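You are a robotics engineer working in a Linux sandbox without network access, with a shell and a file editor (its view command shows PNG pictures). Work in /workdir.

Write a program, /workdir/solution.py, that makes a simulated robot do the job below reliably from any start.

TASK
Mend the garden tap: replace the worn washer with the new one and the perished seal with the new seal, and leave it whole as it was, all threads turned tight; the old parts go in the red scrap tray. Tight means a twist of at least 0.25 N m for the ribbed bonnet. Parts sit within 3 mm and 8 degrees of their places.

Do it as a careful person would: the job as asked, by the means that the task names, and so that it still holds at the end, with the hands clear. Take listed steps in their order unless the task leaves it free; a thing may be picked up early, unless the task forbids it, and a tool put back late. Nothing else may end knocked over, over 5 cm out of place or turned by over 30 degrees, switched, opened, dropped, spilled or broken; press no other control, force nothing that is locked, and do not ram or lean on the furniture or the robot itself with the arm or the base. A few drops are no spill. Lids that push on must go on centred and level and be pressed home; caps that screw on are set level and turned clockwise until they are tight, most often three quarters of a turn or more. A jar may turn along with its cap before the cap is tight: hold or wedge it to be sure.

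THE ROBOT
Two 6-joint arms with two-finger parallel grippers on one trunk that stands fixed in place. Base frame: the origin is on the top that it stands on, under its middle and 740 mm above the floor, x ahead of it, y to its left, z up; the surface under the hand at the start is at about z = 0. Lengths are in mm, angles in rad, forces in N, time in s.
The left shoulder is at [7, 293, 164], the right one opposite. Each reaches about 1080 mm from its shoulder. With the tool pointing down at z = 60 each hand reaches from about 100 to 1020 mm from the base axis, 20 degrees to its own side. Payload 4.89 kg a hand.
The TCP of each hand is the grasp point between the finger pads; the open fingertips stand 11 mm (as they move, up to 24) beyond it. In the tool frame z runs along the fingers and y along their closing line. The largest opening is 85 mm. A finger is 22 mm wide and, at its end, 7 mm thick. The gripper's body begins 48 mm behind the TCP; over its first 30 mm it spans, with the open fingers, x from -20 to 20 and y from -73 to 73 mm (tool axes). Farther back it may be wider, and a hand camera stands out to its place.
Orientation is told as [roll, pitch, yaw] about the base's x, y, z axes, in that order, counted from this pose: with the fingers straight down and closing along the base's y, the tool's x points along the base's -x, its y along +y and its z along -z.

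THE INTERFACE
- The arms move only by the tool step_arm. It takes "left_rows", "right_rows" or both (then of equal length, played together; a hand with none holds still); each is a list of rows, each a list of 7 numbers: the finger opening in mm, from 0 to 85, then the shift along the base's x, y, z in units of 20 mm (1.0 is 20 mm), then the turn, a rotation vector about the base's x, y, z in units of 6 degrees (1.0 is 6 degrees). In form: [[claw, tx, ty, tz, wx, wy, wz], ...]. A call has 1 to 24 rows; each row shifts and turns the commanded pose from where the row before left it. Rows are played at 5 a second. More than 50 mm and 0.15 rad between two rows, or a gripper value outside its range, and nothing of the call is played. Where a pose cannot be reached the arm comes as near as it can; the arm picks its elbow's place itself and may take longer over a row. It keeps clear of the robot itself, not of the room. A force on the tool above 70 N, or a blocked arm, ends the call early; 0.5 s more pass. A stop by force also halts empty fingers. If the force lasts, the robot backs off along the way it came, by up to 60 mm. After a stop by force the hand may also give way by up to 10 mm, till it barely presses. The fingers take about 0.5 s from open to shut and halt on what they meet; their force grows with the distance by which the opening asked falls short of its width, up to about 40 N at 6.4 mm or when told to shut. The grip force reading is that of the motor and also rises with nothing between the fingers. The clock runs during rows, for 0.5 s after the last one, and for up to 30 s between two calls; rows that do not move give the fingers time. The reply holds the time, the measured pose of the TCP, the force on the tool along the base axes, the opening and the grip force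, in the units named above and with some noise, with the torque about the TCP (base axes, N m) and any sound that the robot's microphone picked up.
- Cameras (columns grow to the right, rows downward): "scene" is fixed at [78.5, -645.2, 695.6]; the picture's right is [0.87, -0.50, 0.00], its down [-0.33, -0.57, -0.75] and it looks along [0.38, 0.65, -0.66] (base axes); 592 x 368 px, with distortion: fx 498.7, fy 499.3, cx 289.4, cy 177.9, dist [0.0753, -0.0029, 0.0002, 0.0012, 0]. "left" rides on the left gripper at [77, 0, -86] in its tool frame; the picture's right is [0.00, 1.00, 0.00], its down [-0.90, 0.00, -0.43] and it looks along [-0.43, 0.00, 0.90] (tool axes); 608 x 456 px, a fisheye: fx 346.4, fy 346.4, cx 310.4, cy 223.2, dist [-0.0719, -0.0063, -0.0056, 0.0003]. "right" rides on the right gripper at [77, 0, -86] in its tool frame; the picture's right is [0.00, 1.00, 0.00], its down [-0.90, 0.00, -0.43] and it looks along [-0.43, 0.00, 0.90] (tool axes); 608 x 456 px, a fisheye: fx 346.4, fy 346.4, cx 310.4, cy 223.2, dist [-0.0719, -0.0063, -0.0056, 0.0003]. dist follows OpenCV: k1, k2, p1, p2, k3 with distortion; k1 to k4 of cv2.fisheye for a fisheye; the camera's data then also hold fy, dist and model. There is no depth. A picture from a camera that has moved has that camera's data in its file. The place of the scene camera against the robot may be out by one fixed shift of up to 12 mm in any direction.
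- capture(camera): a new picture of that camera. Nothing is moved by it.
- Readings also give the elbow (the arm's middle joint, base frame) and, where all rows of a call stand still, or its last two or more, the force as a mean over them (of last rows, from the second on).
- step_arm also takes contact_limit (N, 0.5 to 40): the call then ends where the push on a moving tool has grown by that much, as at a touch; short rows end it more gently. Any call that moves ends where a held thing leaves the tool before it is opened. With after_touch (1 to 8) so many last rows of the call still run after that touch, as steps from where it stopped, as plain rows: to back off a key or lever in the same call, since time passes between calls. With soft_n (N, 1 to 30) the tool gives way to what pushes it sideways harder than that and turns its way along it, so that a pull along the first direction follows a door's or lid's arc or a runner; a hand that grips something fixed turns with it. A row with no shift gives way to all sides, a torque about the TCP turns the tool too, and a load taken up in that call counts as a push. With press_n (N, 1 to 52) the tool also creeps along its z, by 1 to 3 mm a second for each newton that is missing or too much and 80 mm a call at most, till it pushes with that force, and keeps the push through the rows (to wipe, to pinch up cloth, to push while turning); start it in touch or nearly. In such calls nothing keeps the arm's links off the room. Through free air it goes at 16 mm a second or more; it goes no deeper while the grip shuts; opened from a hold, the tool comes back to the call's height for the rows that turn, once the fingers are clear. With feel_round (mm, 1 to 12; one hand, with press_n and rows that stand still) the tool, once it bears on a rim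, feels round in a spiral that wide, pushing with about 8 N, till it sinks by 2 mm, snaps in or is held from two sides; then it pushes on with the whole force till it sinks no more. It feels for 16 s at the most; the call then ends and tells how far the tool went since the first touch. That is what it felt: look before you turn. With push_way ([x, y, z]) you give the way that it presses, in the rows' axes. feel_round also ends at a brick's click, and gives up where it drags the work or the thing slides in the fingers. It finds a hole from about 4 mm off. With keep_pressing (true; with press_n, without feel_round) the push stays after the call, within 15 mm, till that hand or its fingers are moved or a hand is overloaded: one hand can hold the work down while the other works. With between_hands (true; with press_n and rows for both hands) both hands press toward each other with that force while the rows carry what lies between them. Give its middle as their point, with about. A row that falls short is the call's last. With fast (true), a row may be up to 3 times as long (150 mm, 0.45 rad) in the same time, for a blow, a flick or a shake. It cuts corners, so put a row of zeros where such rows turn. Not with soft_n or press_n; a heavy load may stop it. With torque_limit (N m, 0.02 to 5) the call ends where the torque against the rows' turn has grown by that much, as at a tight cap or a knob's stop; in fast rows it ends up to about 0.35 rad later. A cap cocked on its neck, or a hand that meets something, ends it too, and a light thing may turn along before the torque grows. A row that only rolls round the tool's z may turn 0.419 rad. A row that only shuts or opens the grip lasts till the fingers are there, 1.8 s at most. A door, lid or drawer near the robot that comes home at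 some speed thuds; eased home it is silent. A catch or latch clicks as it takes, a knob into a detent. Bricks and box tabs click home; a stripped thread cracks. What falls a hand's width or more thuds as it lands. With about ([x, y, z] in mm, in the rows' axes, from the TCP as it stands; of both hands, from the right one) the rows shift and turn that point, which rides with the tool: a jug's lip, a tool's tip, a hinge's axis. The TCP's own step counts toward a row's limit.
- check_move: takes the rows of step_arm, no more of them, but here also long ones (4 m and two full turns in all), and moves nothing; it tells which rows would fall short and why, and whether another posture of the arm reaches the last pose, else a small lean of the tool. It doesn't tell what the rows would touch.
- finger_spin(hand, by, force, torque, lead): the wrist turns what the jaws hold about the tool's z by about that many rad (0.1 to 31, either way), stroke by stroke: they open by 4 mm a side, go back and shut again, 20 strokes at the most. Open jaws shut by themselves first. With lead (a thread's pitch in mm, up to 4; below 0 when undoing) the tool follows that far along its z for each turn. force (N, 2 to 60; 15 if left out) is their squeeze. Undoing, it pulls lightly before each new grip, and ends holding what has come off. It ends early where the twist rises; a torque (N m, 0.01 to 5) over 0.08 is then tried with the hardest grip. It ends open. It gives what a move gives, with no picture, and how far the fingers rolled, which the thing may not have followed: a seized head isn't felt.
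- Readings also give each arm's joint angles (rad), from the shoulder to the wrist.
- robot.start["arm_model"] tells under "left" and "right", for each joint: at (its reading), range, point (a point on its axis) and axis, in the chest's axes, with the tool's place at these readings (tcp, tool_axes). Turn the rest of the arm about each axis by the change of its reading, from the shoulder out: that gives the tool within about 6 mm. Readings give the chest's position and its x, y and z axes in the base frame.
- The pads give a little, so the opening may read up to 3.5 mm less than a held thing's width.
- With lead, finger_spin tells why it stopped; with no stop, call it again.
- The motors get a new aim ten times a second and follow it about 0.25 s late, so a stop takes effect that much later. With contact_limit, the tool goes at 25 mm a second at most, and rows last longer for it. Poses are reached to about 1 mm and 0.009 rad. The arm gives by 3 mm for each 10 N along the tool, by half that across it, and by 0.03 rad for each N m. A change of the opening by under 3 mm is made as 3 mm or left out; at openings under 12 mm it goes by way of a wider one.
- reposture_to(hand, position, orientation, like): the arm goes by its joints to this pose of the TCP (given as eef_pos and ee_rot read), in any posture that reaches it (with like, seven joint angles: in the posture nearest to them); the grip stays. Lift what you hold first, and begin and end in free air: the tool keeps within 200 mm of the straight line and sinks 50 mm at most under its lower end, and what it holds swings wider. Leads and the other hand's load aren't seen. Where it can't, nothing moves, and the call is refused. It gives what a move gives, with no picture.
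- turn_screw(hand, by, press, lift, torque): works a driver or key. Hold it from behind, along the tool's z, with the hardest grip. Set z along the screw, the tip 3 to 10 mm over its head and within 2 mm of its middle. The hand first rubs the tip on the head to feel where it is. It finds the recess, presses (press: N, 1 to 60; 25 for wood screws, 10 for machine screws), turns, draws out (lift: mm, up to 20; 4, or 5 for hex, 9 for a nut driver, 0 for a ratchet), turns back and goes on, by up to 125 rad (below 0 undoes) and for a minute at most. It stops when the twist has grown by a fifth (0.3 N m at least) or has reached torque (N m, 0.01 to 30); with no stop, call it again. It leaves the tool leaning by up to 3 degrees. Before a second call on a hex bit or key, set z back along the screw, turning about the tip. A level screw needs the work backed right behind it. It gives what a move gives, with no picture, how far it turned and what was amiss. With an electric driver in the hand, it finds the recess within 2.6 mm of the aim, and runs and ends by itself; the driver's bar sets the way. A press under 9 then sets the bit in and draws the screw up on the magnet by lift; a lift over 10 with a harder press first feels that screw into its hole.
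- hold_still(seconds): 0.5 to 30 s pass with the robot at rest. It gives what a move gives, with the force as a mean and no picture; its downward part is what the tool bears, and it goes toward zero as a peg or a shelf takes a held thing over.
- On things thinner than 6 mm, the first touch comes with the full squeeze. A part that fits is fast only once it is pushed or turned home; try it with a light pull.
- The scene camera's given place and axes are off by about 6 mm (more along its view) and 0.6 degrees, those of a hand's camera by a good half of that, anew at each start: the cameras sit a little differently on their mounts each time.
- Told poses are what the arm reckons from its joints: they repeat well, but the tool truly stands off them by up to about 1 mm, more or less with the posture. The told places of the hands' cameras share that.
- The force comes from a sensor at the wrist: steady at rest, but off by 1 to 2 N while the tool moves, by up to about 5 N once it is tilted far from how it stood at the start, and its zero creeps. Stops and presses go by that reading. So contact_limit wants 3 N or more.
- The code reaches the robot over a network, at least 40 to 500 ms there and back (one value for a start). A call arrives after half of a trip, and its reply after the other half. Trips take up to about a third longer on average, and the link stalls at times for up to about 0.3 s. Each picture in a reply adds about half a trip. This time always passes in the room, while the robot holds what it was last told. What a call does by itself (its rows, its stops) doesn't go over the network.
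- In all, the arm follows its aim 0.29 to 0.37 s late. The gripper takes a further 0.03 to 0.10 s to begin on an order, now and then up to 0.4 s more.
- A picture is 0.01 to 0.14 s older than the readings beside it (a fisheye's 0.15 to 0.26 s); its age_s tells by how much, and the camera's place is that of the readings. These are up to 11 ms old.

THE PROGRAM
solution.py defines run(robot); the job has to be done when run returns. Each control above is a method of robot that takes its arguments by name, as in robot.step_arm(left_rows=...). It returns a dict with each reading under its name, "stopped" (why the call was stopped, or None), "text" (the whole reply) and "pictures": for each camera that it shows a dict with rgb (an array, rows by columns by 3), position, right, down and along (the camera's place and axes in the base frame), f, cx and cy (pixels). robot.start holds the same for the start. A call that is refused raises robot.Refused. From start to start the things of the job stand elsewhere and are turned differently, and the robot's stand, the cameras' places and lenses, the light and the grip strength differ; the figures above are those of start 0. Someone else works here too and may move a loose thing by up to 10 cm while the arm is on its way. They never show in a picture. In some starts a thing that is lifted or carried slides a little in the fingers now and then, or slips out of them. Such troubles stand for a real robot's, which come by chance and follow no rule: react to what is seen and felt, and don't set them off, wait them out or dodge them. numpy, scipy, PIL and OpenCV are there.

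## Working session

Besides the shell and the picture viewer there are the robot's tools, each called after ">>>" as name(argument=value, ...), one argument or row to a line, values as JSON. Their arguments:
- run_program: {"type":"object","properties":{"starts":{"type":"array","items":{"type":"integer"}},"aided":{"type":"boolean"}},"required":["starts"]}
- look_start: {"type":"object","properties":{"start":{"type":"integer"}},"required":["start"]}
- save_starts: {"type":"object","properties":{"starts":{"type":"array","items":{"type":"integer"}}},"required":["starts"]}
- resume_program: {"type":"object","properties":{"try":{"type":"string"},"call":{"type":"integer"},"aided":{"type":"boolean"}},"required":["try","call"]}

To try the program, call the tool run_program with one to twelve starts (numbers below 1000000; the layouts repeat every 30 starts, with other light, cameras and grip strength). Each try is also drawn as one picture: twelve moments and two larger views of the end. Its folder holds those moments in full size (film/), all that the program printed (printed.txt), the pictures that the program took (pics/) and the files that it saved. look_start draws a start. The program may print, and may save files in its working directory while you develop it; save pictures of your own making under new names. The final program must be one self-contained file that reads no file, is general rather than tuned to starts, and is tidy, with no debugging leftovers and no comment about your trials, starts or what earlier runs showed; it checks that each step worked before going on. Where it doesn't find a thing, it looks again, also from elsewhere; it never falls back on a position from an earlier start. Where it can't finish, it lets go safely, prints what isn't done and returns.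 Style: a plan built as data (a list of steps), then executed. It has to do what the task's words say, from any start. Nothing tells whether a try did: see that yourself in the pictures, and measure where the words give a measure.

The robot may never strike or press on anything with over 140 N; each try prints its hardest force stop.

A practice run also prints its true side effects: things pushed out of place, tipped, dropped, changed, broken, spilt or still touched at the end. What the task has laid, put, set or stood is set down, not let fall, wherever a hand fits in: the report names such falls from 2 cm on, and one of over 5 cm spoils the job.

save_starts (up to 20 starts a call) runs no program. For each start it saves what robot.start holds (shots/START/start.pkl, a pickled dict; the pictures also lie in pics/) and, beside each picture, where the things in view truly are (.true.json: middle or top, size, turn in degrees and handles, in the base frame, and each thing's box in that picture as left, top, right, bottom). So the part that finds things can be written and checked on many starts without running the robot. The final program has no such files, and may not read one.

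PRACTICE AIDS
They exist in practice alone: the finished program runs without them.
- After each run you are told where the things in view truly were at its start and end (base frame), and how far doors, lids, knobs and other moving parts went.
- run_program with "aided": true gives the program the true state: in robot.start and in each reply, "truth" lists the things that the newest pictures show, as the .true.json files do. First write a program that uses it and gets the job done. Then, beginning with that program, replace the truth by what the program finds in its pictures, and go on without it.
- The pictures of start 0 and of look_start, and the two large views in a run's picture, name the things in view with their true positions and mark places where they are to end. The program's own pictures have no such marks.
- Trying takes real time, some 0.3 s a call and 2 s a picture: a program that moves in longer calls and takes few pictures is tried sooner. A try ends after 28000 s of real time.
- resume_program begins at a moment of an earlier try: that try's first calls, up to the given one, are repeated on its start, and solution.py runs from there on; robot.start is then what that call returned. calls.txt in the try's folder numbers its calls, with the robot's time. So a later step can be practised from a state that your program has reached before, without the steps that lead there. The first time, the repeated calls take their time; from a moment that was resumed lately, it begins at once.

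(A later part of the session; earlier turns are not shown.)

```bash
cd /workdir; cat src/e_repair.py src/wrap.py
```

```text
# ------------------------------------------------------------------------------------- repair

class Repair(Bench):
    """The steps of the job. Each looks at how things stand first, so it can be run again."""

    def __init__(self, robot):
        super().__init__(robot)
        self.home = self.across = 0.0

    def stow_left_arm(self):
        left = Hand(self.robot, "left")
        left.move(at_height(left.aim, max(left.aim[2], 480.0)))
        left.move(pose((500, 300, 600), 0.0))
        left.move(pose((530, 290, 780), 0.0, tipped(-AHEAD, 1.4)))
        if left.point[2] < 600:
            raise Trouble("the left arm is still in the way")

    def survey(self):
        """Finds the tap, learns how the camera sits by looking at it from all sides, and finds the rest."""
        wheel, washer, seal = (self.parts[name] for name in ("handwheel", "new washer", "new seal"))
        views, foot = [], None
        for view in self.views_from(VANTAGES + MORE_VANTAGES):
            views.append(view)
            if len(views) >= len(VANTAGES):
                foot = agreed([fit for seen in views for fit in candidates(seen, wheel.shape, wheel.seat)], 16)
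                if foot is not None:
                    break
        if foot is None:
            raise Trouble("the tap is not to be seen")
        for height, yaw in [(300, 0.0), (205, 0.0), (205, -1.57), (205, 1.57), (205, 3.14), (300, 3.14)]:
            self.go(pose(at(foot, height), yaw))
            views.append(self.look())
        for blurs in [(7.0, 3.0, 1.2), (1.2,)]:
            fits = [Fit([view], wheel.shape, foot, blurs=blurs) for view in views]
            fits = [fit for fit in fits if fit.merit > 0.85 and fit.seen > 0.85]
            if len(fits) < 5:
                raise Trouble("the handwheel does not show clearly")
            self.mount, self.tap = calibrate(fits, self.mount)
            foot = at(self.tap, wheel.seat)
            for view in views:
                view.remount(self.mount)
        self.heading = board_heading(views, at(self.tap, TAP_BOARD), (-65, 130), 37)
        self.home = wrap(self.heading - np.pi / 2, np.pi)
        self.across = self.home + wrap(self.mid_yaw(self.tap) - self.home - np.pi / 2, np.pi) * 0 - np.pi / 2
        self.chart(views)
        more = self.views_from(MORE_VANTAGES)
        while True:
            trays = [found for found in map(tray_in, views) if found]
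            washer.foot = agreed(self.on_bench(fit for view in views for fit in candidates(view, washer.shape, 0.0)), 6)
            seal.foot = agreed(self.on_bench(fit for view in views for fit in candidates(view, seal.shape, BOBBIN_SEAT)), 6)
            if trays and washer.foot is not None and seal.foot is not None:
                break
            views.append(next(more, None))
            if views[-1] is None:
                raise Trouble("the tray, the new washer or the new seal is not to be seen")
        (self.tray, self.tray_way), self.bobbin = trays[-1], seal.foot
        washer.place = seal.place = "bench"

    # -- stripping the tap

    def grasp_in_tap(self, part, yaw):
        foot = at(self.tap, part.seat)
        goal = pose(foot + part.grip * UP, yaw)
        self.hand.opening = part.opening
        self.align(at_height(goal, self.tap_top() + 32))
        if self.descend(goal, limit=5.0, slow=2.0) or not self.grasp(part, foot):
            raise Trouble(f"the {part.name} could not be gripped")

    def draw_out(self, part, height, step):
        self.hand.lift(height, step)
        self.check_hold()
        if self.hand.force[2] < -8:
            self.release("tap")
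            raise Trouble(f"the {part.name} does not come off")

    def take_off(self, name):
        """Pulls a part straight up off the tap and stands it on the bench."""
        part = self.parts[name]
        if part.place == "tap":
            self.grasp_in_tap(part, self.across)
            self.draw_out(part, 21.0, 3.0)
            self.put_aside()
        if part.place == "lost":
            self.search(part)

    def stroke(self):
        """The two ends of the longest turn that the wrist can make on the bonnet."""
        bonnet = self.parts["bonnet"]
        middle, point = self.mid_yaw(self.tap), at(self.tap, bonnet.seat + bonnet.grip)
        for low, high in [(-2.65, 2.55), (0.0, 2.55), (-2.65, -1.3), (1.0, 2.55)]:
            ends = [pose(point, middle + angle) for angle in np.linspace(low, high, 12)]
            if self.hand.reaches(*self.route(ends[0]), *ends[1:]):
                return middle + low, middle + high
        raise Trouble("the wrist has no room to turn the bonnet")

    def unscrew_bonnet(self):
        bonnet, hand = self.parts["bonnet"], self.hand
        if bonnet.place == "tap":
            low, high = self.stroke()
            self.grasp_in_tap(bonnet, low)
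            z, turned = hand.aim[2], 0.0
            while True:
                idle = hand.force[2]
                hand.lift(1.5)
                hand.roll(high - low, LEAD * (high - low), rest=2)
                z, turned = z + LEAD * (high - low), turned + high - low
                if turned > 15 and hand.force[2] > idle - 3.5:
                    hand.lift(4.0, rest=2)
                    if hand.force[2] > idle - 6.0:
                        break
                hand.grip(bonnet.opening - 6, rows=1)
                hand.move(pose(at(self.tap, z), hand.aim[3]))
                if turned > 50:
                    self.release("tap")
                    raise Trouble("the bonnet does not come off")
                hand.roll(low - hand.aim[3])
                hand.grip(0.0, rows=1)
            self.draw_out(bonnet, self.tap_top() + bonnet.grip + 6 - hand.aim[2], 10.0)
            self.put_aside()
        if bonnet.place == "lost":
            self.search(bonnet)

    def take_worn_washer(self):
        washer = self.parts["worn washer"]
        if washer.place == "tap":
            self.grasp_in_tap(washer, self.across)
            self.draw_out(washer, 21.0, 7.0)
        else:
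            self.fetch(washer)

    def scrap_worn_washer(self):
        washer = self.parts["worn washer"]
        if washer.place != "tray":
            self.take_worn_washer()
            self.set_down(self.over_tray(30.0), "tray")
            self.go(at_height(self.hand.aim, 120.0))
            if not self.sight(self.look(), washer) or self.floor_at(washer.foot) != TRAY_FLOOR:
                raise Trouble("the worn washer does not show in the tray")
            washer.place = "tray"

    # -- seals: they can only be held by their wall once one side stands proud of the post they are on

    def grasp_wall(self, seal, centre, axis, outward, yaw, reach):
        """Feels for the top with one finger inside the ring, and shuts on its wall."""
        lean = self.lean_at(centre)
        tip = centre + reach * unit(outward)
        goal = pose(tip + fingertip(seal.opening) * lean, yaw, lean)
        self.hand.opening = seal.opening
        self.align(shifted(goal, 20 * UP))
        if not self.descend(shifted(goal, -9 * UP), slow=20.0):
            return False
        self.hand.lift(0.5)
        if not self.grasp(seal, centre, axis):
            return False
        self.held_foot[1] = np.sign(self.held_foot[1]) * (seal.shape.middle - 2.2)
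        self.draw_out(seal, 25.0, 5.0)
        return True

    def raise_old_seal(self):
        """Lifts the seal from outside with the fingertips and leaves it aslant on the neck's rim."""
        hand, over = self.hand, pose(at(self.tap, 0.0), self.across)
        hand.opening = 31.0
        self.align(at_height(over, 130.0))
        if not self.descend(at_height(over, 110.0), limit=8.0, slow=20.0):
            return
        level = np.clip(hand.point[2] - 114.9, -1.0, 1.0)
        hand.opening = 46.0
        hand.move(at_height(over, 120.0), rest=1)
        self.align(at_height(over, 109.8 + level))
        hand.grip(33.0, rows=3)
        centre, low, hang = at(self.tap, 100.5 + level), unit(self.heading), 19.8
        hand.move(at_height(hand.aim, centre[2] + hang), step=3.0)
        drift = at(hand.aim[:3] - self.tap, 0.0)
        slants = [(share, tipped(low, np.radians(25) * share)) for share in np.linspace(0, 1, 7)[1:]]
        hand.play([pose(centre + drift + 2.4 * share ** 2 * low + hang * axis, self.across, axis) for share, axis in slants])
        hand.lift(-1.5, rest=1)
        hand.grip(44.0)
        hand.lift(30.0)

    def scrap_old_seal(self):
        seal = self.parts["old seal"]
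        for _ in range(4):
            if seal.place == "tap":
                self.raise_old_seal()
                high = self.heading + np.pi + FLAT / 2
                yaw = self.home + wrap(high - np.pi / 2 - self.home, np.pi)
                self.grasp_wall(seal, at(self.tap, NECK_RIM - 2), tipped(unit(self.heading), 0.44), high, yaw, 10.5)
        if seal.place == "hand":
            self.held_foot[2] = -26.0
            self.held_axis = UP
            self.set_down(self.over_tray(-24.0), "tray")
            self.go(at_height(self.hand.aim, 100.0))
            self.seen_in_tray(seal)
        if seal.place != "tray":
            raise Trouble("the old seal is not in the tray")

    def seen_in_tray(self, seal):
        fits = [Fit([self.look()], seal.shape, seal.foot + 2 * UP, blurs=(8.0, 4.0, 1.5))]
        return fits[0]

    def find_bobbin(self):
        """Looks at the new seal from close above; gives its fit and the bobbin plate's direction."""
        seal = self.parts["new seal"]
        for _ in range(4):
            lean = self.lean_at(seal.foot)
            options = [(5 * abs(yaw), pose(at(seal.foot, 100.0) + 40 * lean, yaw, lean)) for yaw in self.yaws(seal.foot)]
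            self.hand.opening = self.hand.opening if self.held else 46.0
            self.go(at_height(self.choose(options, 46.0, seal), max(140.0, self.cruise() if self.held else 0.0)))
            view = self.look()
            fit = Fit([view], seal.shape, seal.foot, seal.axis, tilts=LEVEL, blurs=(6.0, 3.0, 1.5))
            if fit.merit > 0.8 and fit.seen > 0.5:
                seal.foot, seal.axis, self.bobbin = fit.foot, fit.axis, fit.foot
                return fit, board_heading([view], at(fit.foot, BOBBIN_PLATE), (-30, 30), 30)
            for view in self.views_from([(seal.foot, 0.0)] + VANTAGES + MORE_VANTAGES):
                fits = self.on_bench(candidates(view, seal.shape, BOBBIN_SEAT))
                if fits:
                    seal.foot = max(fits, key=lambda fit: fit.merit).foot
                    break
        raise Trouble("the new seal is not to be seen")

    def raise_new_seal(self):
        """Leaves the new seal aslant on its bobbin; the worn washer stands in it meanwhile, so it cannot fall off."""
        seal, washer, hand = self.parts["new seal"], self.parts["worn washer"], self.hand
        if washer.place != "bench" or apart(washer.foot, self.bobbin) > 6:
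            self.take_worn_washer()
            _, self.flats = self.find_bobbin()
            self.set_down(self.over(at(self.bobbin, BOBBIN_TOP)), "bench")
        lean, outward = self.lean_at(self.bobbin), bearing(self.bobbin - self.base)
        options = [(5 * abs(yaw) + 4000 * (lean @ unit(yaw + np.pi / 2)) ** 2, pose(at(self.bobbin, BOBBIN_SEAT) + 17 * lean, yaw, lean))
                   for yaw in self.yaws(self.bobbin, self.flats, FLAT)]
        hand.opening = 46.0
        goal = self.choose(options, 46.0, seal)
        highs = [goal[3] + turn + skew for turn in (0, np.pi) for skew in (-FLAT / 2, FLAT / 2)]
        options = [(3 * abs(yaw) + 100 * lean[:2] @ -unit(high)[:2] + index * 1e-3,
                    pose(at(self.bobbin, BOBBIN_TOP) + 11 * unit(high) + 24 * lean, yaw, lean))
                   for index, high in enumerate(highs) for yaw in self.yaws(self.bobbin, high + np.pi / 2, np.pi)]
        wall = self.choose(options, 18.0, seal)
        self.high, self.wall_yaw = bearing(wall[:3] - 24 * lean - self.bobbin), wall[3]
        self.align(shifted(goal, 45 * UP))
        if self.descend(goal, limit=4.0, slow=2.0):
            raise Trouble("the fingers do not get down beside the new seal")
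        hand.grip(33.0, rows=3)
        hand.lift(4.5, step=2.0)
        hand.move(shifted(hand.aim, -4 * unit(self.high)), step=2.0, rest=1)
        hand.grip(44.0)
        seal.foot, seal.axis = at(self.bobbin - 3 * unit(self.high), BOBBIN_SEAT + 1.3), tipped(-unit(self.high), 0.16)

    def take_new_seal(self):
        seal = self.parts["new seal"]
        for _ in range(4):
            fit, _ = self.find_bobbin()
            if fit.tilt > 0.06 and self.grasp_wall(seal, fit.foot, fit.axis, self.high, self.wall_yaw, 14.0):
                return
            seal.foot, seal.axis = at(seal.foot, BOBBIN_SEAT), UP
            if self.find_bobbin()[0].tilt < 0.07:
                self.raise_new_seal()
                self.scrap_worn_washer()
        raise Trouble("the new seal could not be picked up")

    def hang_new_seal(self):
        """Hooks the seal's far side over the neck and lets go of it."""
        seal, hand = self.parts["new seal"], self.hand
        if seal.place == "tap":
            return
        self.take_new_seal()
        far = unit(self.home + np.pi / 2) * np.sign(self.held_foot[1])
        slant = tipped(far, np.radians(20))
        self.go(self.carrying(at(self.tap + 2.5 * far, 130.0), self.home, slant))
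        foot, axis = self.in_hand()
        fit = Fit([self.look()], seal.shape, foot, axis, shifts=hand.turn.as_matrix().T[:2], tilts=LEVEL, blurs=(6.0, 3.0, 1.5))
        if fit.merit < 0.75:
            raise Trouble("the new seal does not show in the fingers")
        self.held_foot, self.held_axis = hand.turn.inv().apply([fit.foot - hand.point, fit.axis])
        goal = self.carrying(at(self.tap + 2.5 * far, 112.0), self.home, slant)
        self.align(goal)
        self.descend(shifted(goal, -16 * UP), slow=16.0)
        hand.move(shifted(hand.aim, -far), rest=1)
        self.release("tap", opening=13.0)
        seal.foot, seal.axis = at(self.tap + far, 98.0), tipped(far, np.radians(26))
        hand.lift(20.0, step=7.0)
        self.seal_on_neck()

    def seal_on_neck(self):
        """Looks at the new seal on the tap from two sides; gives its fit."""
        seal, views = self.parts["new seal"], []
        self.hand.opening = 46.0
        for yaw in sorted([self.home, self.across], key=lambda yaw: abs(yaw - self.hand.aim[3])):
            self.go(pose(at(self.tap, 165.0), yaw))
            views.append(self.look())
        guesses = [(seal.foot, seal.axis), (at(self.tap, SEAL_SEAT), UP), (at(self.tap, NECK_RIM + 2), UP)]
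        guesses += [(at(self.tap, 97.0), tipped(unit(angle), 0.4)) for angle in np.arange(4) * np.pi / 2]
        fits = []
        for foot, axis in guesses:
            fits.append(Fit(views, seal.shape, foot, axis, (*LEVEL, UP), LEVEL, NECK.pieces(self.tap, UP, None), (5.0, 2.5, 1.5)))
            if fits[-1].merit > 0.95:
                break
        fit = max(fits, key=lambda fit: fit.merit)
        if fit.merit < 0.7 or apart(fit.foot, self.tap) > 9:
            seal.place = "lost"
            raise Trouble("the new seal is not on the neck")
        seal.foot, seal.axis = fit.foot, fit.axis
        return fit

    def seat_new_seal(self):
        """Takes the slanting seal from outside, levels it round the neck and lets it down on its seat."""
        hand = self.hand
        for _ in range(6):
            fit = self.seal_on_neck()
            if fit.foot[2] < SEAL_SEAT + 1.6 and fit.tilt < 0.08:
                return
            if fit.foot[2] < SEAL_SEAT + 4.5:
                hand.opening = 31.0
                self.align(pose(at(self.tap, 130.0), bearing(fit.axis) + np.pi / 2 + np.pi * round((self.home - bearing(fit.axis) - np.pi / 2) / np.pi)))
                self.descend(at_height(hand.aim, 110.0), limit=8.0, slow=20.0)
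                continue
            yaw = self.across + wrap(bearing(fit.axis) - self.across, np.pi) * (fit.tilt > 0.1)
            yaw += np.pi * (yaw < self.mid_yaw(self.tap) - 2.7)
            self.go(pose(fit.foot + 55 * fit.axis, yaw, fit.axis))
            self.align(pose(fit.foot + 16 * fit.axis, yaw, fit.axis))
            hand.grip(33.0, rows=3)
            poses = []
            for share in np.linspace(0, 1, 7):
                axis = leaning(lean_of(fit.axis) * (1 - share)).apply(UP)
                centre = at(self.tap + (fit.foot - self.tap) * (1 - share) ** 2, fit.foot[2] + 1 + 2 * share)
                poses.append(pose(centre + 16 * axis, yaw, axis))
            hand.play(poses + poses[-1:])
            hand.touches(at_height(hand.aim, 109.5), limit=5.0)
            hand.grip(44.0)
        raise Trouble("the new seal does not lie flat on its seat")

    # -- closing the tap

    def offer(self, part, yaw, rest, slack):
        """Lowers a part into the tap until it rests with its foot at about this height."""
        self.fetch(part)
        entry = max(self.tap_top() + 6, rest + 20)
        self.go(self.carrying(at(self.tap, self.cruise() - part.grip), yaw() if callable(yaw) else yaw))
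        self.inspect()
        yaw = self.hand.aim[3]
        for shift in [np.zeros(3)] + [1.3 * unit(angle) for angle in (0.0, 3.14, 1.57, 4.71)]:
            self.align(self.carrying(at(self.tap + shift, entry), yaw))
            met = self.descend(self.carrying(at(self.tap + shift, rest - 7), yaw), limit=4.0)
            height = self.in_hand()[0][2]
            if met and height < rest + slack:
                return
            entry = height + 5
        raise Trouble(f"the {part.name} does not go into its place")

    def as_it_was(self, part):
        """The yaw that turns the held part as it sat in the tap."""
        middle = self.mid_yaw(self.tap)
        return np.clip(middle + wrap(-part.twist - middle), middle - 2.9, middle + 2.9)

    def drop_in(self, name):
        part = self.parts[name]
        if part.place != "tap":
            self.offer(part, self.home if name == "new washer" else lambda: self.as_it_was(part), part.seat, 2.5)
            self.release("tap")

    def screw_on_bonnet(self):
        bonnet, hand = self.parts["bonnet"], self.hand
        low, high = self.stroke()
        seated = bonnet.seat + bonnet.grip
        self.offer(bonnet, high, bonnet.seat + 7.5, 3.0)
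        hand.lift(-1.0)
        for _ in range(int(45 / (high - low)) + 1):
            swing = 0.39 if hand.aim[2] > seated + 1.8 else 0.22
            if not hand.roll(low - hand.aim[3], LEAD * (low - hand.aim[3]), swing, rest=1, torque_limit=0.12):
                break
            hand.grip(bonnet.opening - 6, rows=1)
            hand.roll(high - low)
            hand.grip(0.0, rows=1)
        height = hand.point[2]
        hand.grip(bonnet.opening - 6, rows=1)
        hand.move(pose(at(self.tap, seated), hand.aim[3]))
        hand.roll(max(low + 1.5 - hand.aim[3], 0.01))
        hand.grip(0.0)
        idle, twists = hand.torque[2], []
        while len(twists) < 25 and sum(twist > TIGHT for twist in twists) < 2:
            hand.roll(-0.05)
            twists.append(hand.torque[2])
        self.release("tap")
        if max(twists) < TIGHT or height > seated + 2.5:
            raise Trouble("the bonnet is not down and tight")

    def press_on_handwheel(self):
        wheel, hand = self.parts["handwheel"], self.hand
        if wheel.place != "tap":
            self.offer(wheel, lambda: self.as_it_was(wheel), wheel.seat + 1.5, 13.0)
            while "snap" not in hand.text and hand.force[2] < 28 and hand.aim[2] > wheel.seat + wheel.grip - 14:
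                hand.lift(-2.5, rest=1)
            snapped = "snap" in hand.text
            hand.move(at_height(hand.aim, hand.point[2]))
            self.release("tap")
            if snapped:
                return
        hand.opening = wheel.opening
        self.rise()
        hand.opening = 10.0
        top = pose(at(self.tap, wheel.seat + wheel.shape.height + fingertip(10.0)), self.across)
        self.align(shifted(top, 18 * UP))
        self.descend(shifted(top, -4 * UP), limit=5.0)
        while "snap" not in hand.text and hand.force[2] < 52 and hand.aim[2] > top[2] - 24:
            hand.lift(-2.5, rest=1)
        snapped = "snap" in hand.text
        self.rise()
        if not snapped:
            raise Trouble("the handwheel did not snap on")

    def stand_clear(self):
        self.rise()
        self.hand.opening = 85.0
        self.go(pose(at(self.tap, 260.0), self.home))
        self.look()

    def recover(self):
        """After a step went wrong: stands anything held on the bench and lifts the hand clear."""
        if self.tap is not None:
            self.rise()
            if self.held:
                self.put_aside()


# --------------------------------------------------------------------------------------- plan

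TIGHT = 0.42
TRIES = 3
PLAN = [
    ("move the left arm out of the way", Repair.stow_left_arm),
    ("find the tap, the tray and the new parts", Repair.survey),
    ("pull off the handwheel", Repair.take_off, "handwheel"),
    ("unscrew the bonnet", Repair.unscrew_bonnet),
    ("lift out the spindle", Repair.take_off, "spindle"),
    ("take out the worn washer and ease the new seal up on its bobbin", Repair.raise_new_seal),
    ("put the worn washer in the scrap tray", Repair.scrap_worn_washer),
    ("put the perished seal in the scrap tray", Repair.scrap_old_seal),
    ("hang the new seal on the neck", Repair.hang_new_seal),
    ("put in the new washer", Repair.drop_in, "new washer"),
    ("lay the new seal on its seat", Repair.seat_new_seal),
    ("put the spindle back", Repair.drop_in, "spindle"),
    ("screw the bonnet on tight", Repair.screw_on_bonnet),
    ("press the handwheel on", Repair.press_on_handwheel),
    ("take the hand clear", Repair.stand_clear),
]


def attempt(robot, action, *arguments):
    """Runs an action; gives what went wrong, or None."""
    try:
        action(*arguments)
    except (Trouble, robot.Refused) as trouble:
        return str(trouble)
    return None


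def run(robot):
    repair = Repair(robot)
    for index, (title, action, *arguments) in enumerate(PLAN):
        for _ in range(TRIES):
            trouble = attempt(robot, action, repair, *arguments)
            if trouble is None:
                break
            print(f"{title}: {trouble}")
            attempt(robot, repair.recover)
        else:
            attempt(robot, repair.rise)
            print("Not done:", "; ".join(step[0] for step in PLAN[index:]))
            return
    print("The tap is mended.")


# ---------------------------------------------------------------- development wrapper
import pickle, traceback, builtins, functools
np.set_printoptions(suppress=True, precision=2, linewidth=220)
_LOG = open('log.txt', 'a', buffering=1)
def P(*a): builtins.print(*a, file=_LOG)
class Proxy:
    def __init__(s, r):
        s.r = r; s.start = r.start; s.Refused = r.Refused; s.n = 0; s.calls = 0; s.last = r.start
    def __getattr__(s, name):
        def call(**k):
            s.calls += 1
            d = getattr(s.r, name)(**k)
            if name == 'check_move':
                P(f'  #{s.calls} check', d['text'][:150].replace('\n', ' ')); return d
            if name == 'capture':
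                s.n += 1; p = d['pictures'][k['camera']]; p['id'] = s.n
                rec = {'pic': p, 'mount': None, 'truth': d.get('truth'), 'pos': s.last['right_eef_pos'], 'rot': s.last['right_ee_rot'], 'width': s.last['right_width']}
                pickle.dump(rec, open(f'p{s.n:03d}.pkl', 'wb')); s.truth = d.get('truth')
                T = [(t['name'].split()[-1][:7] if 'seal' not in t['name'] and 'washer' not in t['name'] else t['name'][:3] + t['name'].split()[-1][:4], [int(v) for v in t['centre']], t['tilt']) for t in (d.get('truth') or []) if 'centre' in t and not any(w in t['name'] for w in ('leaflet', 'oil', 'dish'))]
                P(f'  #{s.calls} PIC {s.n}', ' '.join(f'{a}{b}{"/" + str(c) if c else ""}'.replace(' ', '') for a, b, c in T)); return d
            s.last = d
            side = 'left' if 'left_rows' in k else 'right'
            ex = [l[:110] for l in d['text'].split('\n') if l and not l.startswith(('left_', 'right_', 'time', 'chest', 'head')) and 'allow a turn' not in l]
            o = {a: b for a, b in k.items() if not a.endswith('_rows')}
            P(f'  #{s.calls} {name[:4]}{len(k.get(side + "_rows", []))} t{d["time"]:.0f}', d[side + '_eef_pos'], d[side + '_ee_rot'], 'F', d[side + '_wrist_force'], 'Tz', d[side + '_torque'][2], 'w', d[side + '_width'], o or '', ex or '')
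            return d
        return call
def _short(v):
    if isinstance(v, (str, int, bool, type(None))): return v
    if isinstance(v, (float, np.floating)): return round(float(v), 2)
    if isinstance(v, np.ndarray): return np.round(v, 2).tolist() if v.size < 10 else 'arr'
    if isinstance(v, (tuple, list)): return [_short(x) for x in v[:8]]
    if hasattr(v, 'name'): return v.name
    if hasattr(v, 'score'): return ('FIT', _short(v.foot), _short(v.axis), _short(np.degrees(v.tilt)), _short(v.score), _short(v.alone), _short(v.seen))
    return type(v).__name__
_STEPS = [s[1].__name__ for s in globals().get('PLAN', [])]
def _save(job, name):
    st = {k: v for k, v in vars(job).items() if k not in ('robot', 'hand')}
    st['parts'] = {n: {k: v for k, v in vars(p).items() if k != 'shape'} for n, p in job.parts.items()}
    st['held'] = job.held.name if job.held else None
    st['aim'] = job.hand.aim; st['opening'] = job.hand.opening
    for k in ('free', 'room'): st[k] = None if st[k] is None else np.float16(st[k])
    pickle.dump(st, open(f'state{job.robot.calls:03d}.pkl', 'wb')); P('STATE after', name, 'call', job.robot.calls)
def _restore(job, path):
    st = pickle.load(open(path, 'rb'))
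    for n, d in st.pop('parts').items(): vars(job.parts[n]).update({k: d[k] for k in ('foot', 'axis', 'twist', 'place')})
    job.hand.aim = st.pop('aim'); job.hand.opening = st.pop('opening'); h = st.pop('held'); job.held = job.parts[h] if h else None
    for k in ('free', 'room'): st[k] = np.float64(st[k])
    vars(job).update(st)
def _trace(cls, names):
    for n in names:
        f = getattr(cls, n)
        def g(self, *a, _f=f, _n=n, **k):
            P('>', _n, _short(a) if _n != 'choose' else '', {x: _short(y) for x, y in k.items()} or '')
            try: r = _f(self, *a, **k)
            except Exception as e:
                P('<!', _n, repr(e)); raise
            if r is not None: P('<', _n, _short(r))
            if _n == 'survey': P('SURVEY', self.mount[:3], np.degrees(self.mount[3:]), self.tap, self.heading, self.tray, self.bobbin, self.parts['new washer'].foot)
            if _n == 'sight': P('   at', a[1].foot)
            if _n in _STEPS: _save(self, _n)
            return r
        setattr(cls, n, g)
if 'Bench' in globals():
    for c in (Bench, globals().get('Repair')):
        if c: _trace(c, [n for n, f in vars(c).items() if callable(f) and not n.startswith('_') and n not in globals().get('QUIET', ('look','rise','mid_yaw','lean_at','obstacles','yaws','tap_top','cruise','route','go','align','descend','on_bench','floor_at','in_hand','carrying','check_hold','astride','views_from','as_it_was','chart'))])
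    PLAN = [(t, getattr(Repair, a.__name__), *r) for t, a, *r in PLAN]
_run = globals().get('dev_run') or run
def run(robot):
    try: _run(Proxy(robot))
    except Exception:
        P(traceback.format_exc()); builtins.print(traceback.format_exc()[-600:])
```

```bash
cd /workdir; cat src/b_view.py
```

```text
# ------------------------------------------------------------------------------------- vision

class View:
    """One picture of the hand's camera, balanced so that the bench is neutral grey."""

    def __init__(self, picture, mount, fingers=()):
        self.picture, self.fingers = picture, fingers
        self.lens = (np.array([picture["f"], picture["fy"]]), np.array([picture["cx"], picture["cy"]]))
        self.remount(mount)
        raw = cv2.GaussianBlur(picture["rgb"].astype(np.float32), (0, 0), 0.7)
        top, low = raw.max(axis=2), raw.min(axis=2)
        plain = (top > 0.5 * np.percentile(top, 80)) & (top - low < 0.3 * top) & (top < 250)
        plain[:len(plain) // 8] = plain[-len(plain) // 3:] = False
        self.rgb = raw / np.median(raw[plain] if plain.any() else raw.reshape(-1, 3), axis=0)
        self.light = self.rgb.max(axis=2)
        self.masks = {}

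    def remount(self, mount):
        """Applies a correction of the camera's mount: a shift and a turn in its own axes."""
        told = np.array([self.picture[key] for key in ("right", "down", "along")], float).T
        self.origin = np.array(self.picture["position"]) + told @ mount[:3]
        self.axes = told @ Rotation.from_rotvec(mount[3:]).as_matrix()

    def bend(self, angle):
        return angle * np.polyval([*self.picture["dist"][::-1], 1.0], angle * angle)

    def project(self, points):
        local = (np.asarray(points, float) - self.origin) @ self.axes
        side = np.maximum(np.hypot(local[..., 0], local[..., 1]), 1e-9)
        angle = np.arctan2(side, local[..., 2])
        bent = np.where(angle < 1.2, self.bend(angle), angle)
        return local[..., :2] * (bent / side)[..., None] * self.lens[0] + self.lens[1]

    def on_level(self, pixels, z):
        """The points at height z that these pixels show."""
        flat = (np.asarray(pixels, float) - self.lens[1]) / self.lens[0]
        bent = np.maximum(np.linalg.norm(flat, axis=-1, keepdims=True), 1e-9)
        angles = np.linspace(0, 1.2, 400)
        angle = np.interp(bent, self.bend(angles), angles)
        rays = np.concatenate([flat / bent * np.sin(angle), np.cos(angle)], axis=-1) @ self.axes.T
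        return self.origin + rays * (z - self.origin[2]) / np.minimum(rays[..., 2:], -1e-3)

    def shows(self, colour, points):
        """Which of the points fall on this colour."""
        pixels = self.project(points)
        return ndimage.map_coordinates(np.uint8(self.mask(colour)), [pixels[..., 1], pixels[..., 0]], order=0) > 0

    def blobs(self, colour):
        """The outlines of this colour's patches."""
        joined = cv2.morphologyEx(np.uint8(self.mask(colour)), cv2.MORPH_CLOSE, np.ones((3, 3)))
        outlines = cv2.findContours(joined, cv2.RETR_EXTERNAL, cv2.CHAIN_APPROX_NONE)[0]
        return [outline[:, 0] for outline in outlines if len(outline) > 16]

    def mask(self, colour):
        if colour not in self.masks:
            self.masks[colour] = self.classify(colour)
        return self.masks[colour]

    def classify(self, colour):
        """The pixels that are red, blue, green, brass, dark, dull (a thin grey thing) or bare bench."""
        red, green, blue = np.moveaxis(self.rgb, 2, 0)
        scale = self.light + 0.15
        redness = (red - green - 0.8 * np.maximum(green - blue, 0)) / scale
        if colour == "red":
            return redness > 0.17
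        if colour == "blue":
            return (blue - green) / scale > 0.13
        if colour == "green":
            return ((green - red) / scale > 0.08) & (green > blue) & (self.light < 0.9)
        if colour == "brass":
            around = cv2.medianBlur(np.uint8(np.clip(self.light * 100, 0, 255)), 61) / 100
            glare = (self.light > 1.2 * np.maximum(around, 0.8)) & (red > 1.02 * blue)
            yellow = (red + green) / 2 - blue > 0.2 * scale
            return (ndimage.binary_fill_holes(yellow) & (self.light > 1.0) | yellow | glare) & (redness < 0.17)
        if colour == "dark":
            return self.light < 0.4
        plain = self.light - self.rgb.min(axis=2) < 0.2 * scale
        if colour == "dull":
            around = cv2.medianBlur(np.uint8(np.clip(self.rgb * 100, 0, 255)), 21) / 100
            return plain & (around.max(axis=2) - self.light + np.ptp(around, axis=2) - np.ptp(self.rgb, axis=2) > 0.14)
        edges = ndimage.gaussian_gradient_magnitude(np.log(scale), 1.2) > 0.022
        regions, _ = ndimage.label(~grow(edges | ~plain | (self.light < 0.22), 5))
        sizes = np.bincount(regions.ravel())
        return grow((sizes > 0.04 * regions.size)[regions] & (regions > 0), 6)


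class Lathe:
    """A turned part, given by its outline: (radius, height over its foot)."""

    def __init__(self, colour, outline):
        self.colour, self.outline = colour, np.array(outline, float)
        self.radius, self.height = self.outline.max(axis=0)

    def pieces(self, foot, axis, eye):
        """Point sets whose convex hulls make up the part."""
        rim = leaning(lean_of(axis)).apply([unit(a) for a in np.arange(32) * np.pi / 16])
        circles = foot + self.outline[:, None, :1] * rim + self.outline[:, None, 1:] * axis
        return np.concatenate([circles[:-1], circles[1:]], axis=1)


class Ring:
    """A round seal; its foot is its centre."""

    def __init__(self, colour, radius=16.8, cord=2.2):
        self.colour, self.middle, self.cord = colour, radius, cord
        self.radius, self.height = radius + cord, 0.0

    def pieces(self, foot, axis, eye):
        line = foot + self.middle * leaning(lean_of(axis)).apply([unit(a) for a in np.arange(25) * np.pi / 12])
        sight = (eye - foot) / np.linalg.norm(eye - foot)
        disc = self.cord * leaning(lean_of(sight)).apply([unit(a) for a in np.arange(12) * np.pi / 6])
        circles = line[:, None] + disc
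        return np.concatenate([circles[:-1], circles[1:]], axis=1)


def draw(view, pieces, box):
    """How much of each pixel in the box the pieces cover."""
    left, top, right, bottom = box
    fine = np.zeros((3 * (bottom - top), 3 * (right - left)), np.uint8)
    for piece in pieces:
        corners = ((view.project(piece) - [left, top]) * 3 + 1) * 16
        cv2.fillConvexPoly(fine, cv2.convexHull(np.int32(np.round(corners))), 255, shift=4)
    return cv2.resize(fine, (right - left, bottom - top), interpolation=cv2.INTER_AREA) / np.float32(255)


def grow(mask, pixels):
    return cv2.dilate(np.uint8(mask), cv2.getStructuringElement(cv2.MORPH_ELLIPSE, (2 * pixels + 1,) * 2)) > 0


class Window:
    """The piece of a view round a shape: its pixels of the shape's colour, and those that tell anything."""

    def __init__(self, view, shape, foot, axis, hidden, margin):
        self.view, self.shape = view, shape
        pixels = view.project(shape.pieces(foot, axis, view.origin)).reshape(-1, 2)
        low = np.maximum(pixels.min(axis=0) - margin, 0).astype(int)
        high = np.minimum(pixels.max(axis=0) + margin, view.light.shape[::-1]).astype(int)
        self.box, self.usable = (*low, *high), bool(np.all(high - low >= 2 * margin))
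        if self.usable:
            inside = np.s_[low[1]:high[1], low[0]:high[0]]
            unknown = grow(view.mask("dark")[inside], 1) | (draw(view, [*view.fingers, *hidden], self.box) > 0)
            if shape.colour == "brass":
                unknown |= view.mask("red")[inside]
            self.colour = view.mask(shape.colour)[inside]
            self.known = self.colour | ~unknown

    def cover(self, foot, axis):
        return draw(self.view, self.shape.pieces(foot, axis, self.view.origin), self.box)

    def terms(self, here, nudged, blur):
        """Blurred images: the change with each nudge, the change with a swelling, and the misfit."""
        cover = self.cover(*here)
        foreign = self.colour & ~grow(cover > 0.5, int(3 * blur + 2))
        weight = self.known & ~grow(foreign, int(3 * blur + 3))
        images = [self.cover(*ahead) - self.cover(*back) for ahead, back in nudged]
        images += [cv2.dilate(cover, cv2.getStructuringElement(cv2.MORPH_ELLIPSE, (3, 3))) - cover, self.colour - cover]
        return np.array([cv2.GaussianBlur(image * weight, (0, 0), blur).ravel() for image in images], float)

    def tally(self, foot, axis):
        inside = self.cover(foot, axis) > 0.5
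        band = grow(inside, 7) & ~grow(inside, 3) & self.known
        shown = inside & self.known
        return [np.sum(pixels) for pixels in (inside, shown, shown & grow(self.colour, 1), band, band & ~self.colour)]


class Fit:
    """The pose in which a shape covers the pixels of its colour best, in one view or several.

    The shape may move along `shifts` and turn about `tilts`; `hidden` are pieces that may cover it.
    seen: the share of it that can show; score: the share of that which has its colour;
    alone: the share of its surroundings which has not."""

    def __init__(self, views, shape, foot, axis=UP, shifts=LEVEL, tilts=(), hidden=(), blurs=(3.0, 1.2)):
        self.views, self.shape, self.shifts, self.tilts = views, shape, shifts, tilts
        self.foot, self.axis = np.array(foot, float), np.array(axis, float)
        windows = [Window(view, shape, self.foot, self.axis, hidden, 9 + 4 * blurs[0]) for view in views]
        windows = [window for window in windows if window.usable]
        if windows and len(shifts) + len(tilts):
            for blur in blurs:
                self.descend(windows, blur)
        inside, shown, coloured, band, clear = sum((np.array(w.tally(self.foot, self.axis)) for w in windows), np.zeros(5))
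        self.seen, self.alone = shown / max(inside, 1), clear / max(band, 1)
        self.score = coloured / shown if self.seen > 0.2 else 0.0

    def moved(self, step):
        """Foot and axis after a step, all of whose numbers are in mm."""
        half = self.shape.height / 2
        turn = sum((s * t for s, t in zip(step[len(self.shifts):], self.tilts)), np.zeros(3))
        axis = Rotation.from_rotvec(turn / max(half, self.shape.radius)).apply(self.axis)
        return self.foot + half * (self.axis - axis) + sum(s * d for s, d in zip(step, self.shifts)), axis

    def descend(self, windows, blur):
        """Gauss-Newton steps; one more unknown takes up the swelling of blurred colour."""
        count = len(self.shifts) + len(self.tilts)
        pixel = np.linalg.norm(self.foot - self.views[0].origin) / self.views[0].lens[0][0]
        for _ in range(12):
            nudged = [(self.moved(nudge), self.moved(-nudge)) for nudge in np.eye(count) * pixel / 2]
            terms = np.hstack([window.terms((self.foot, self.axis), nudged, blur) for window in windows])
            normal = terms[:-1] @ terms[:-1].T
            damping = 3e-4 * np.trace(normal) / count + 0.02
            step = np.linalg.solve(normal + damping * np.eye(count + 1), terms[:-1] @ terms[-1])[:count]
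            step *= min(1.0, 3 * blur / max(np.abs(step).max(), 1e-9))
            self.foot, self.axis = self.moved(step * pixel)
            if np.abs(step).max() < 0.04 * blur:
                break

    @property
    def middle(self):
        return self.foot + self.axis * self.shape.height / 2

    @property
    def tilt(self):
        return np.linalg.norm(lean_of(self.axis))

    @property
    def merit(self):
        return self.score * self.alone


def candidates(view, shape, z):
    """Fits of the shape, standing at height z, to each patch of its colour and about its size."""
    fits = []
    for outline in view.blobs(shape.colour):
        foot = at(view.on_level(outline.mean(axis=0), z + shape.height / 3), z)
        model = view.project(shape.pieces(foot, UP, view.origin)).reshape(-1, 2)
        areas = [cv2.contourArea(cv2.convexHull(np.float32(points))) for points in (outline, model)]
        if 0.55 * areas[1] < areas[0] < 1.3 * areas[1] + 1.5 * len(outline) and apart(foot, view.origin) < 500:
            fit = Fit([view], shape, foot)
            if fit.score > 0.88 and fit.alone > 0.85 and fit.seen > 0.7:
                fits.append(fit)
    return fits


def agreed(fits, within):
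    """The place that most views agree on; printed look-alikes shift from view to view."""
    groups = [[other for other in fits if apart(other.foot, fit.foot) < within] for fit in fits]
    best = max(groups, key=lambda group: sum(fit.merit - 0.6 for fit in group), default=[])
    return np.median([fit.foot for fit in best], axis=0) if len(best) >= 2 else None


def board_heading(views, centre, ends, half_width):
    """The direction of a wooden board that runs between two distances from the centre."""
    def outline(margin):
        along = np.linspace(ends[0] - margin, ends[1] + margin, 25)
        across = np.linspace(-half_width - margin, half_width + margin, 12)
        return np.array([(a, b) for a in along for b in across[[0, -1]]] + [(a, b) for a in along[[0, -1]] for b in across])

    angles, scores = np.radians(np.arange(-180, 180)), 0.0
    frames = np.array([[unit(a), unit(a + np.pi / 2)] for a in angles])
    for view in views:
        for margin in (-5, -3, -1, 1, 3, 5):
            scores = scores - np.sign(margin) * view.shows("brass", centre + outline(margin) @ frames).mean(axis=1)
    return angles[np.argmax(ndimage.gaussian_filter1d(scores, 2, mode="wrap"))]


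def tray_in(view):
    """The middle of the red tray and the direction of its long side, if all of it shows."""
    for outline in view.blobs("red"):
        rim = np.float32(view.on_level(outline, TRAY_RIM - 3)[:, :2])
        middle, sides, angle = cv2.minAreaRect(rim)
        if np.allclose(sorted(sides), [92, 132], atol=11) and cv2.contourArea(rim) > 0.85 * np.prod(sides):
            return at(middle, TRAY_FLOOR), np.radians(angle + 90 * (sides[0] < sides[1]))
    return None


def calibrate(fits, mount):
    """The camera's mount and the place of a part that was fitted in several views."""
    pixels = [fit.views[0].project(fit.middle) for fit in fits]
    z = fits[0].middle[2]

    def misfit(values):
        errors = [values[:3] / 3.0, values[3:6] / 0.006]
        for fit, pixel in zip(fits, pixels):
            fit.views[0].remount(values[:6])
            errors.append((fit.views[0].project(at(values[6:], z)) - pixel) / 0.4)
        return np.concatenate(errors)

    guess = np.concatenate([mount, np.median([fit.foot[:2] for fit in fits], axis=0)])
    best = least_squares(misfit, guess, x_scale=[1, 1, 1, 0.003, 0.003, 0.003, 1, 1], loss="soft_l1", f_scale=2.0).x
    misfit(best)
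    return best[:6], at(best[6:], 0.0)
```

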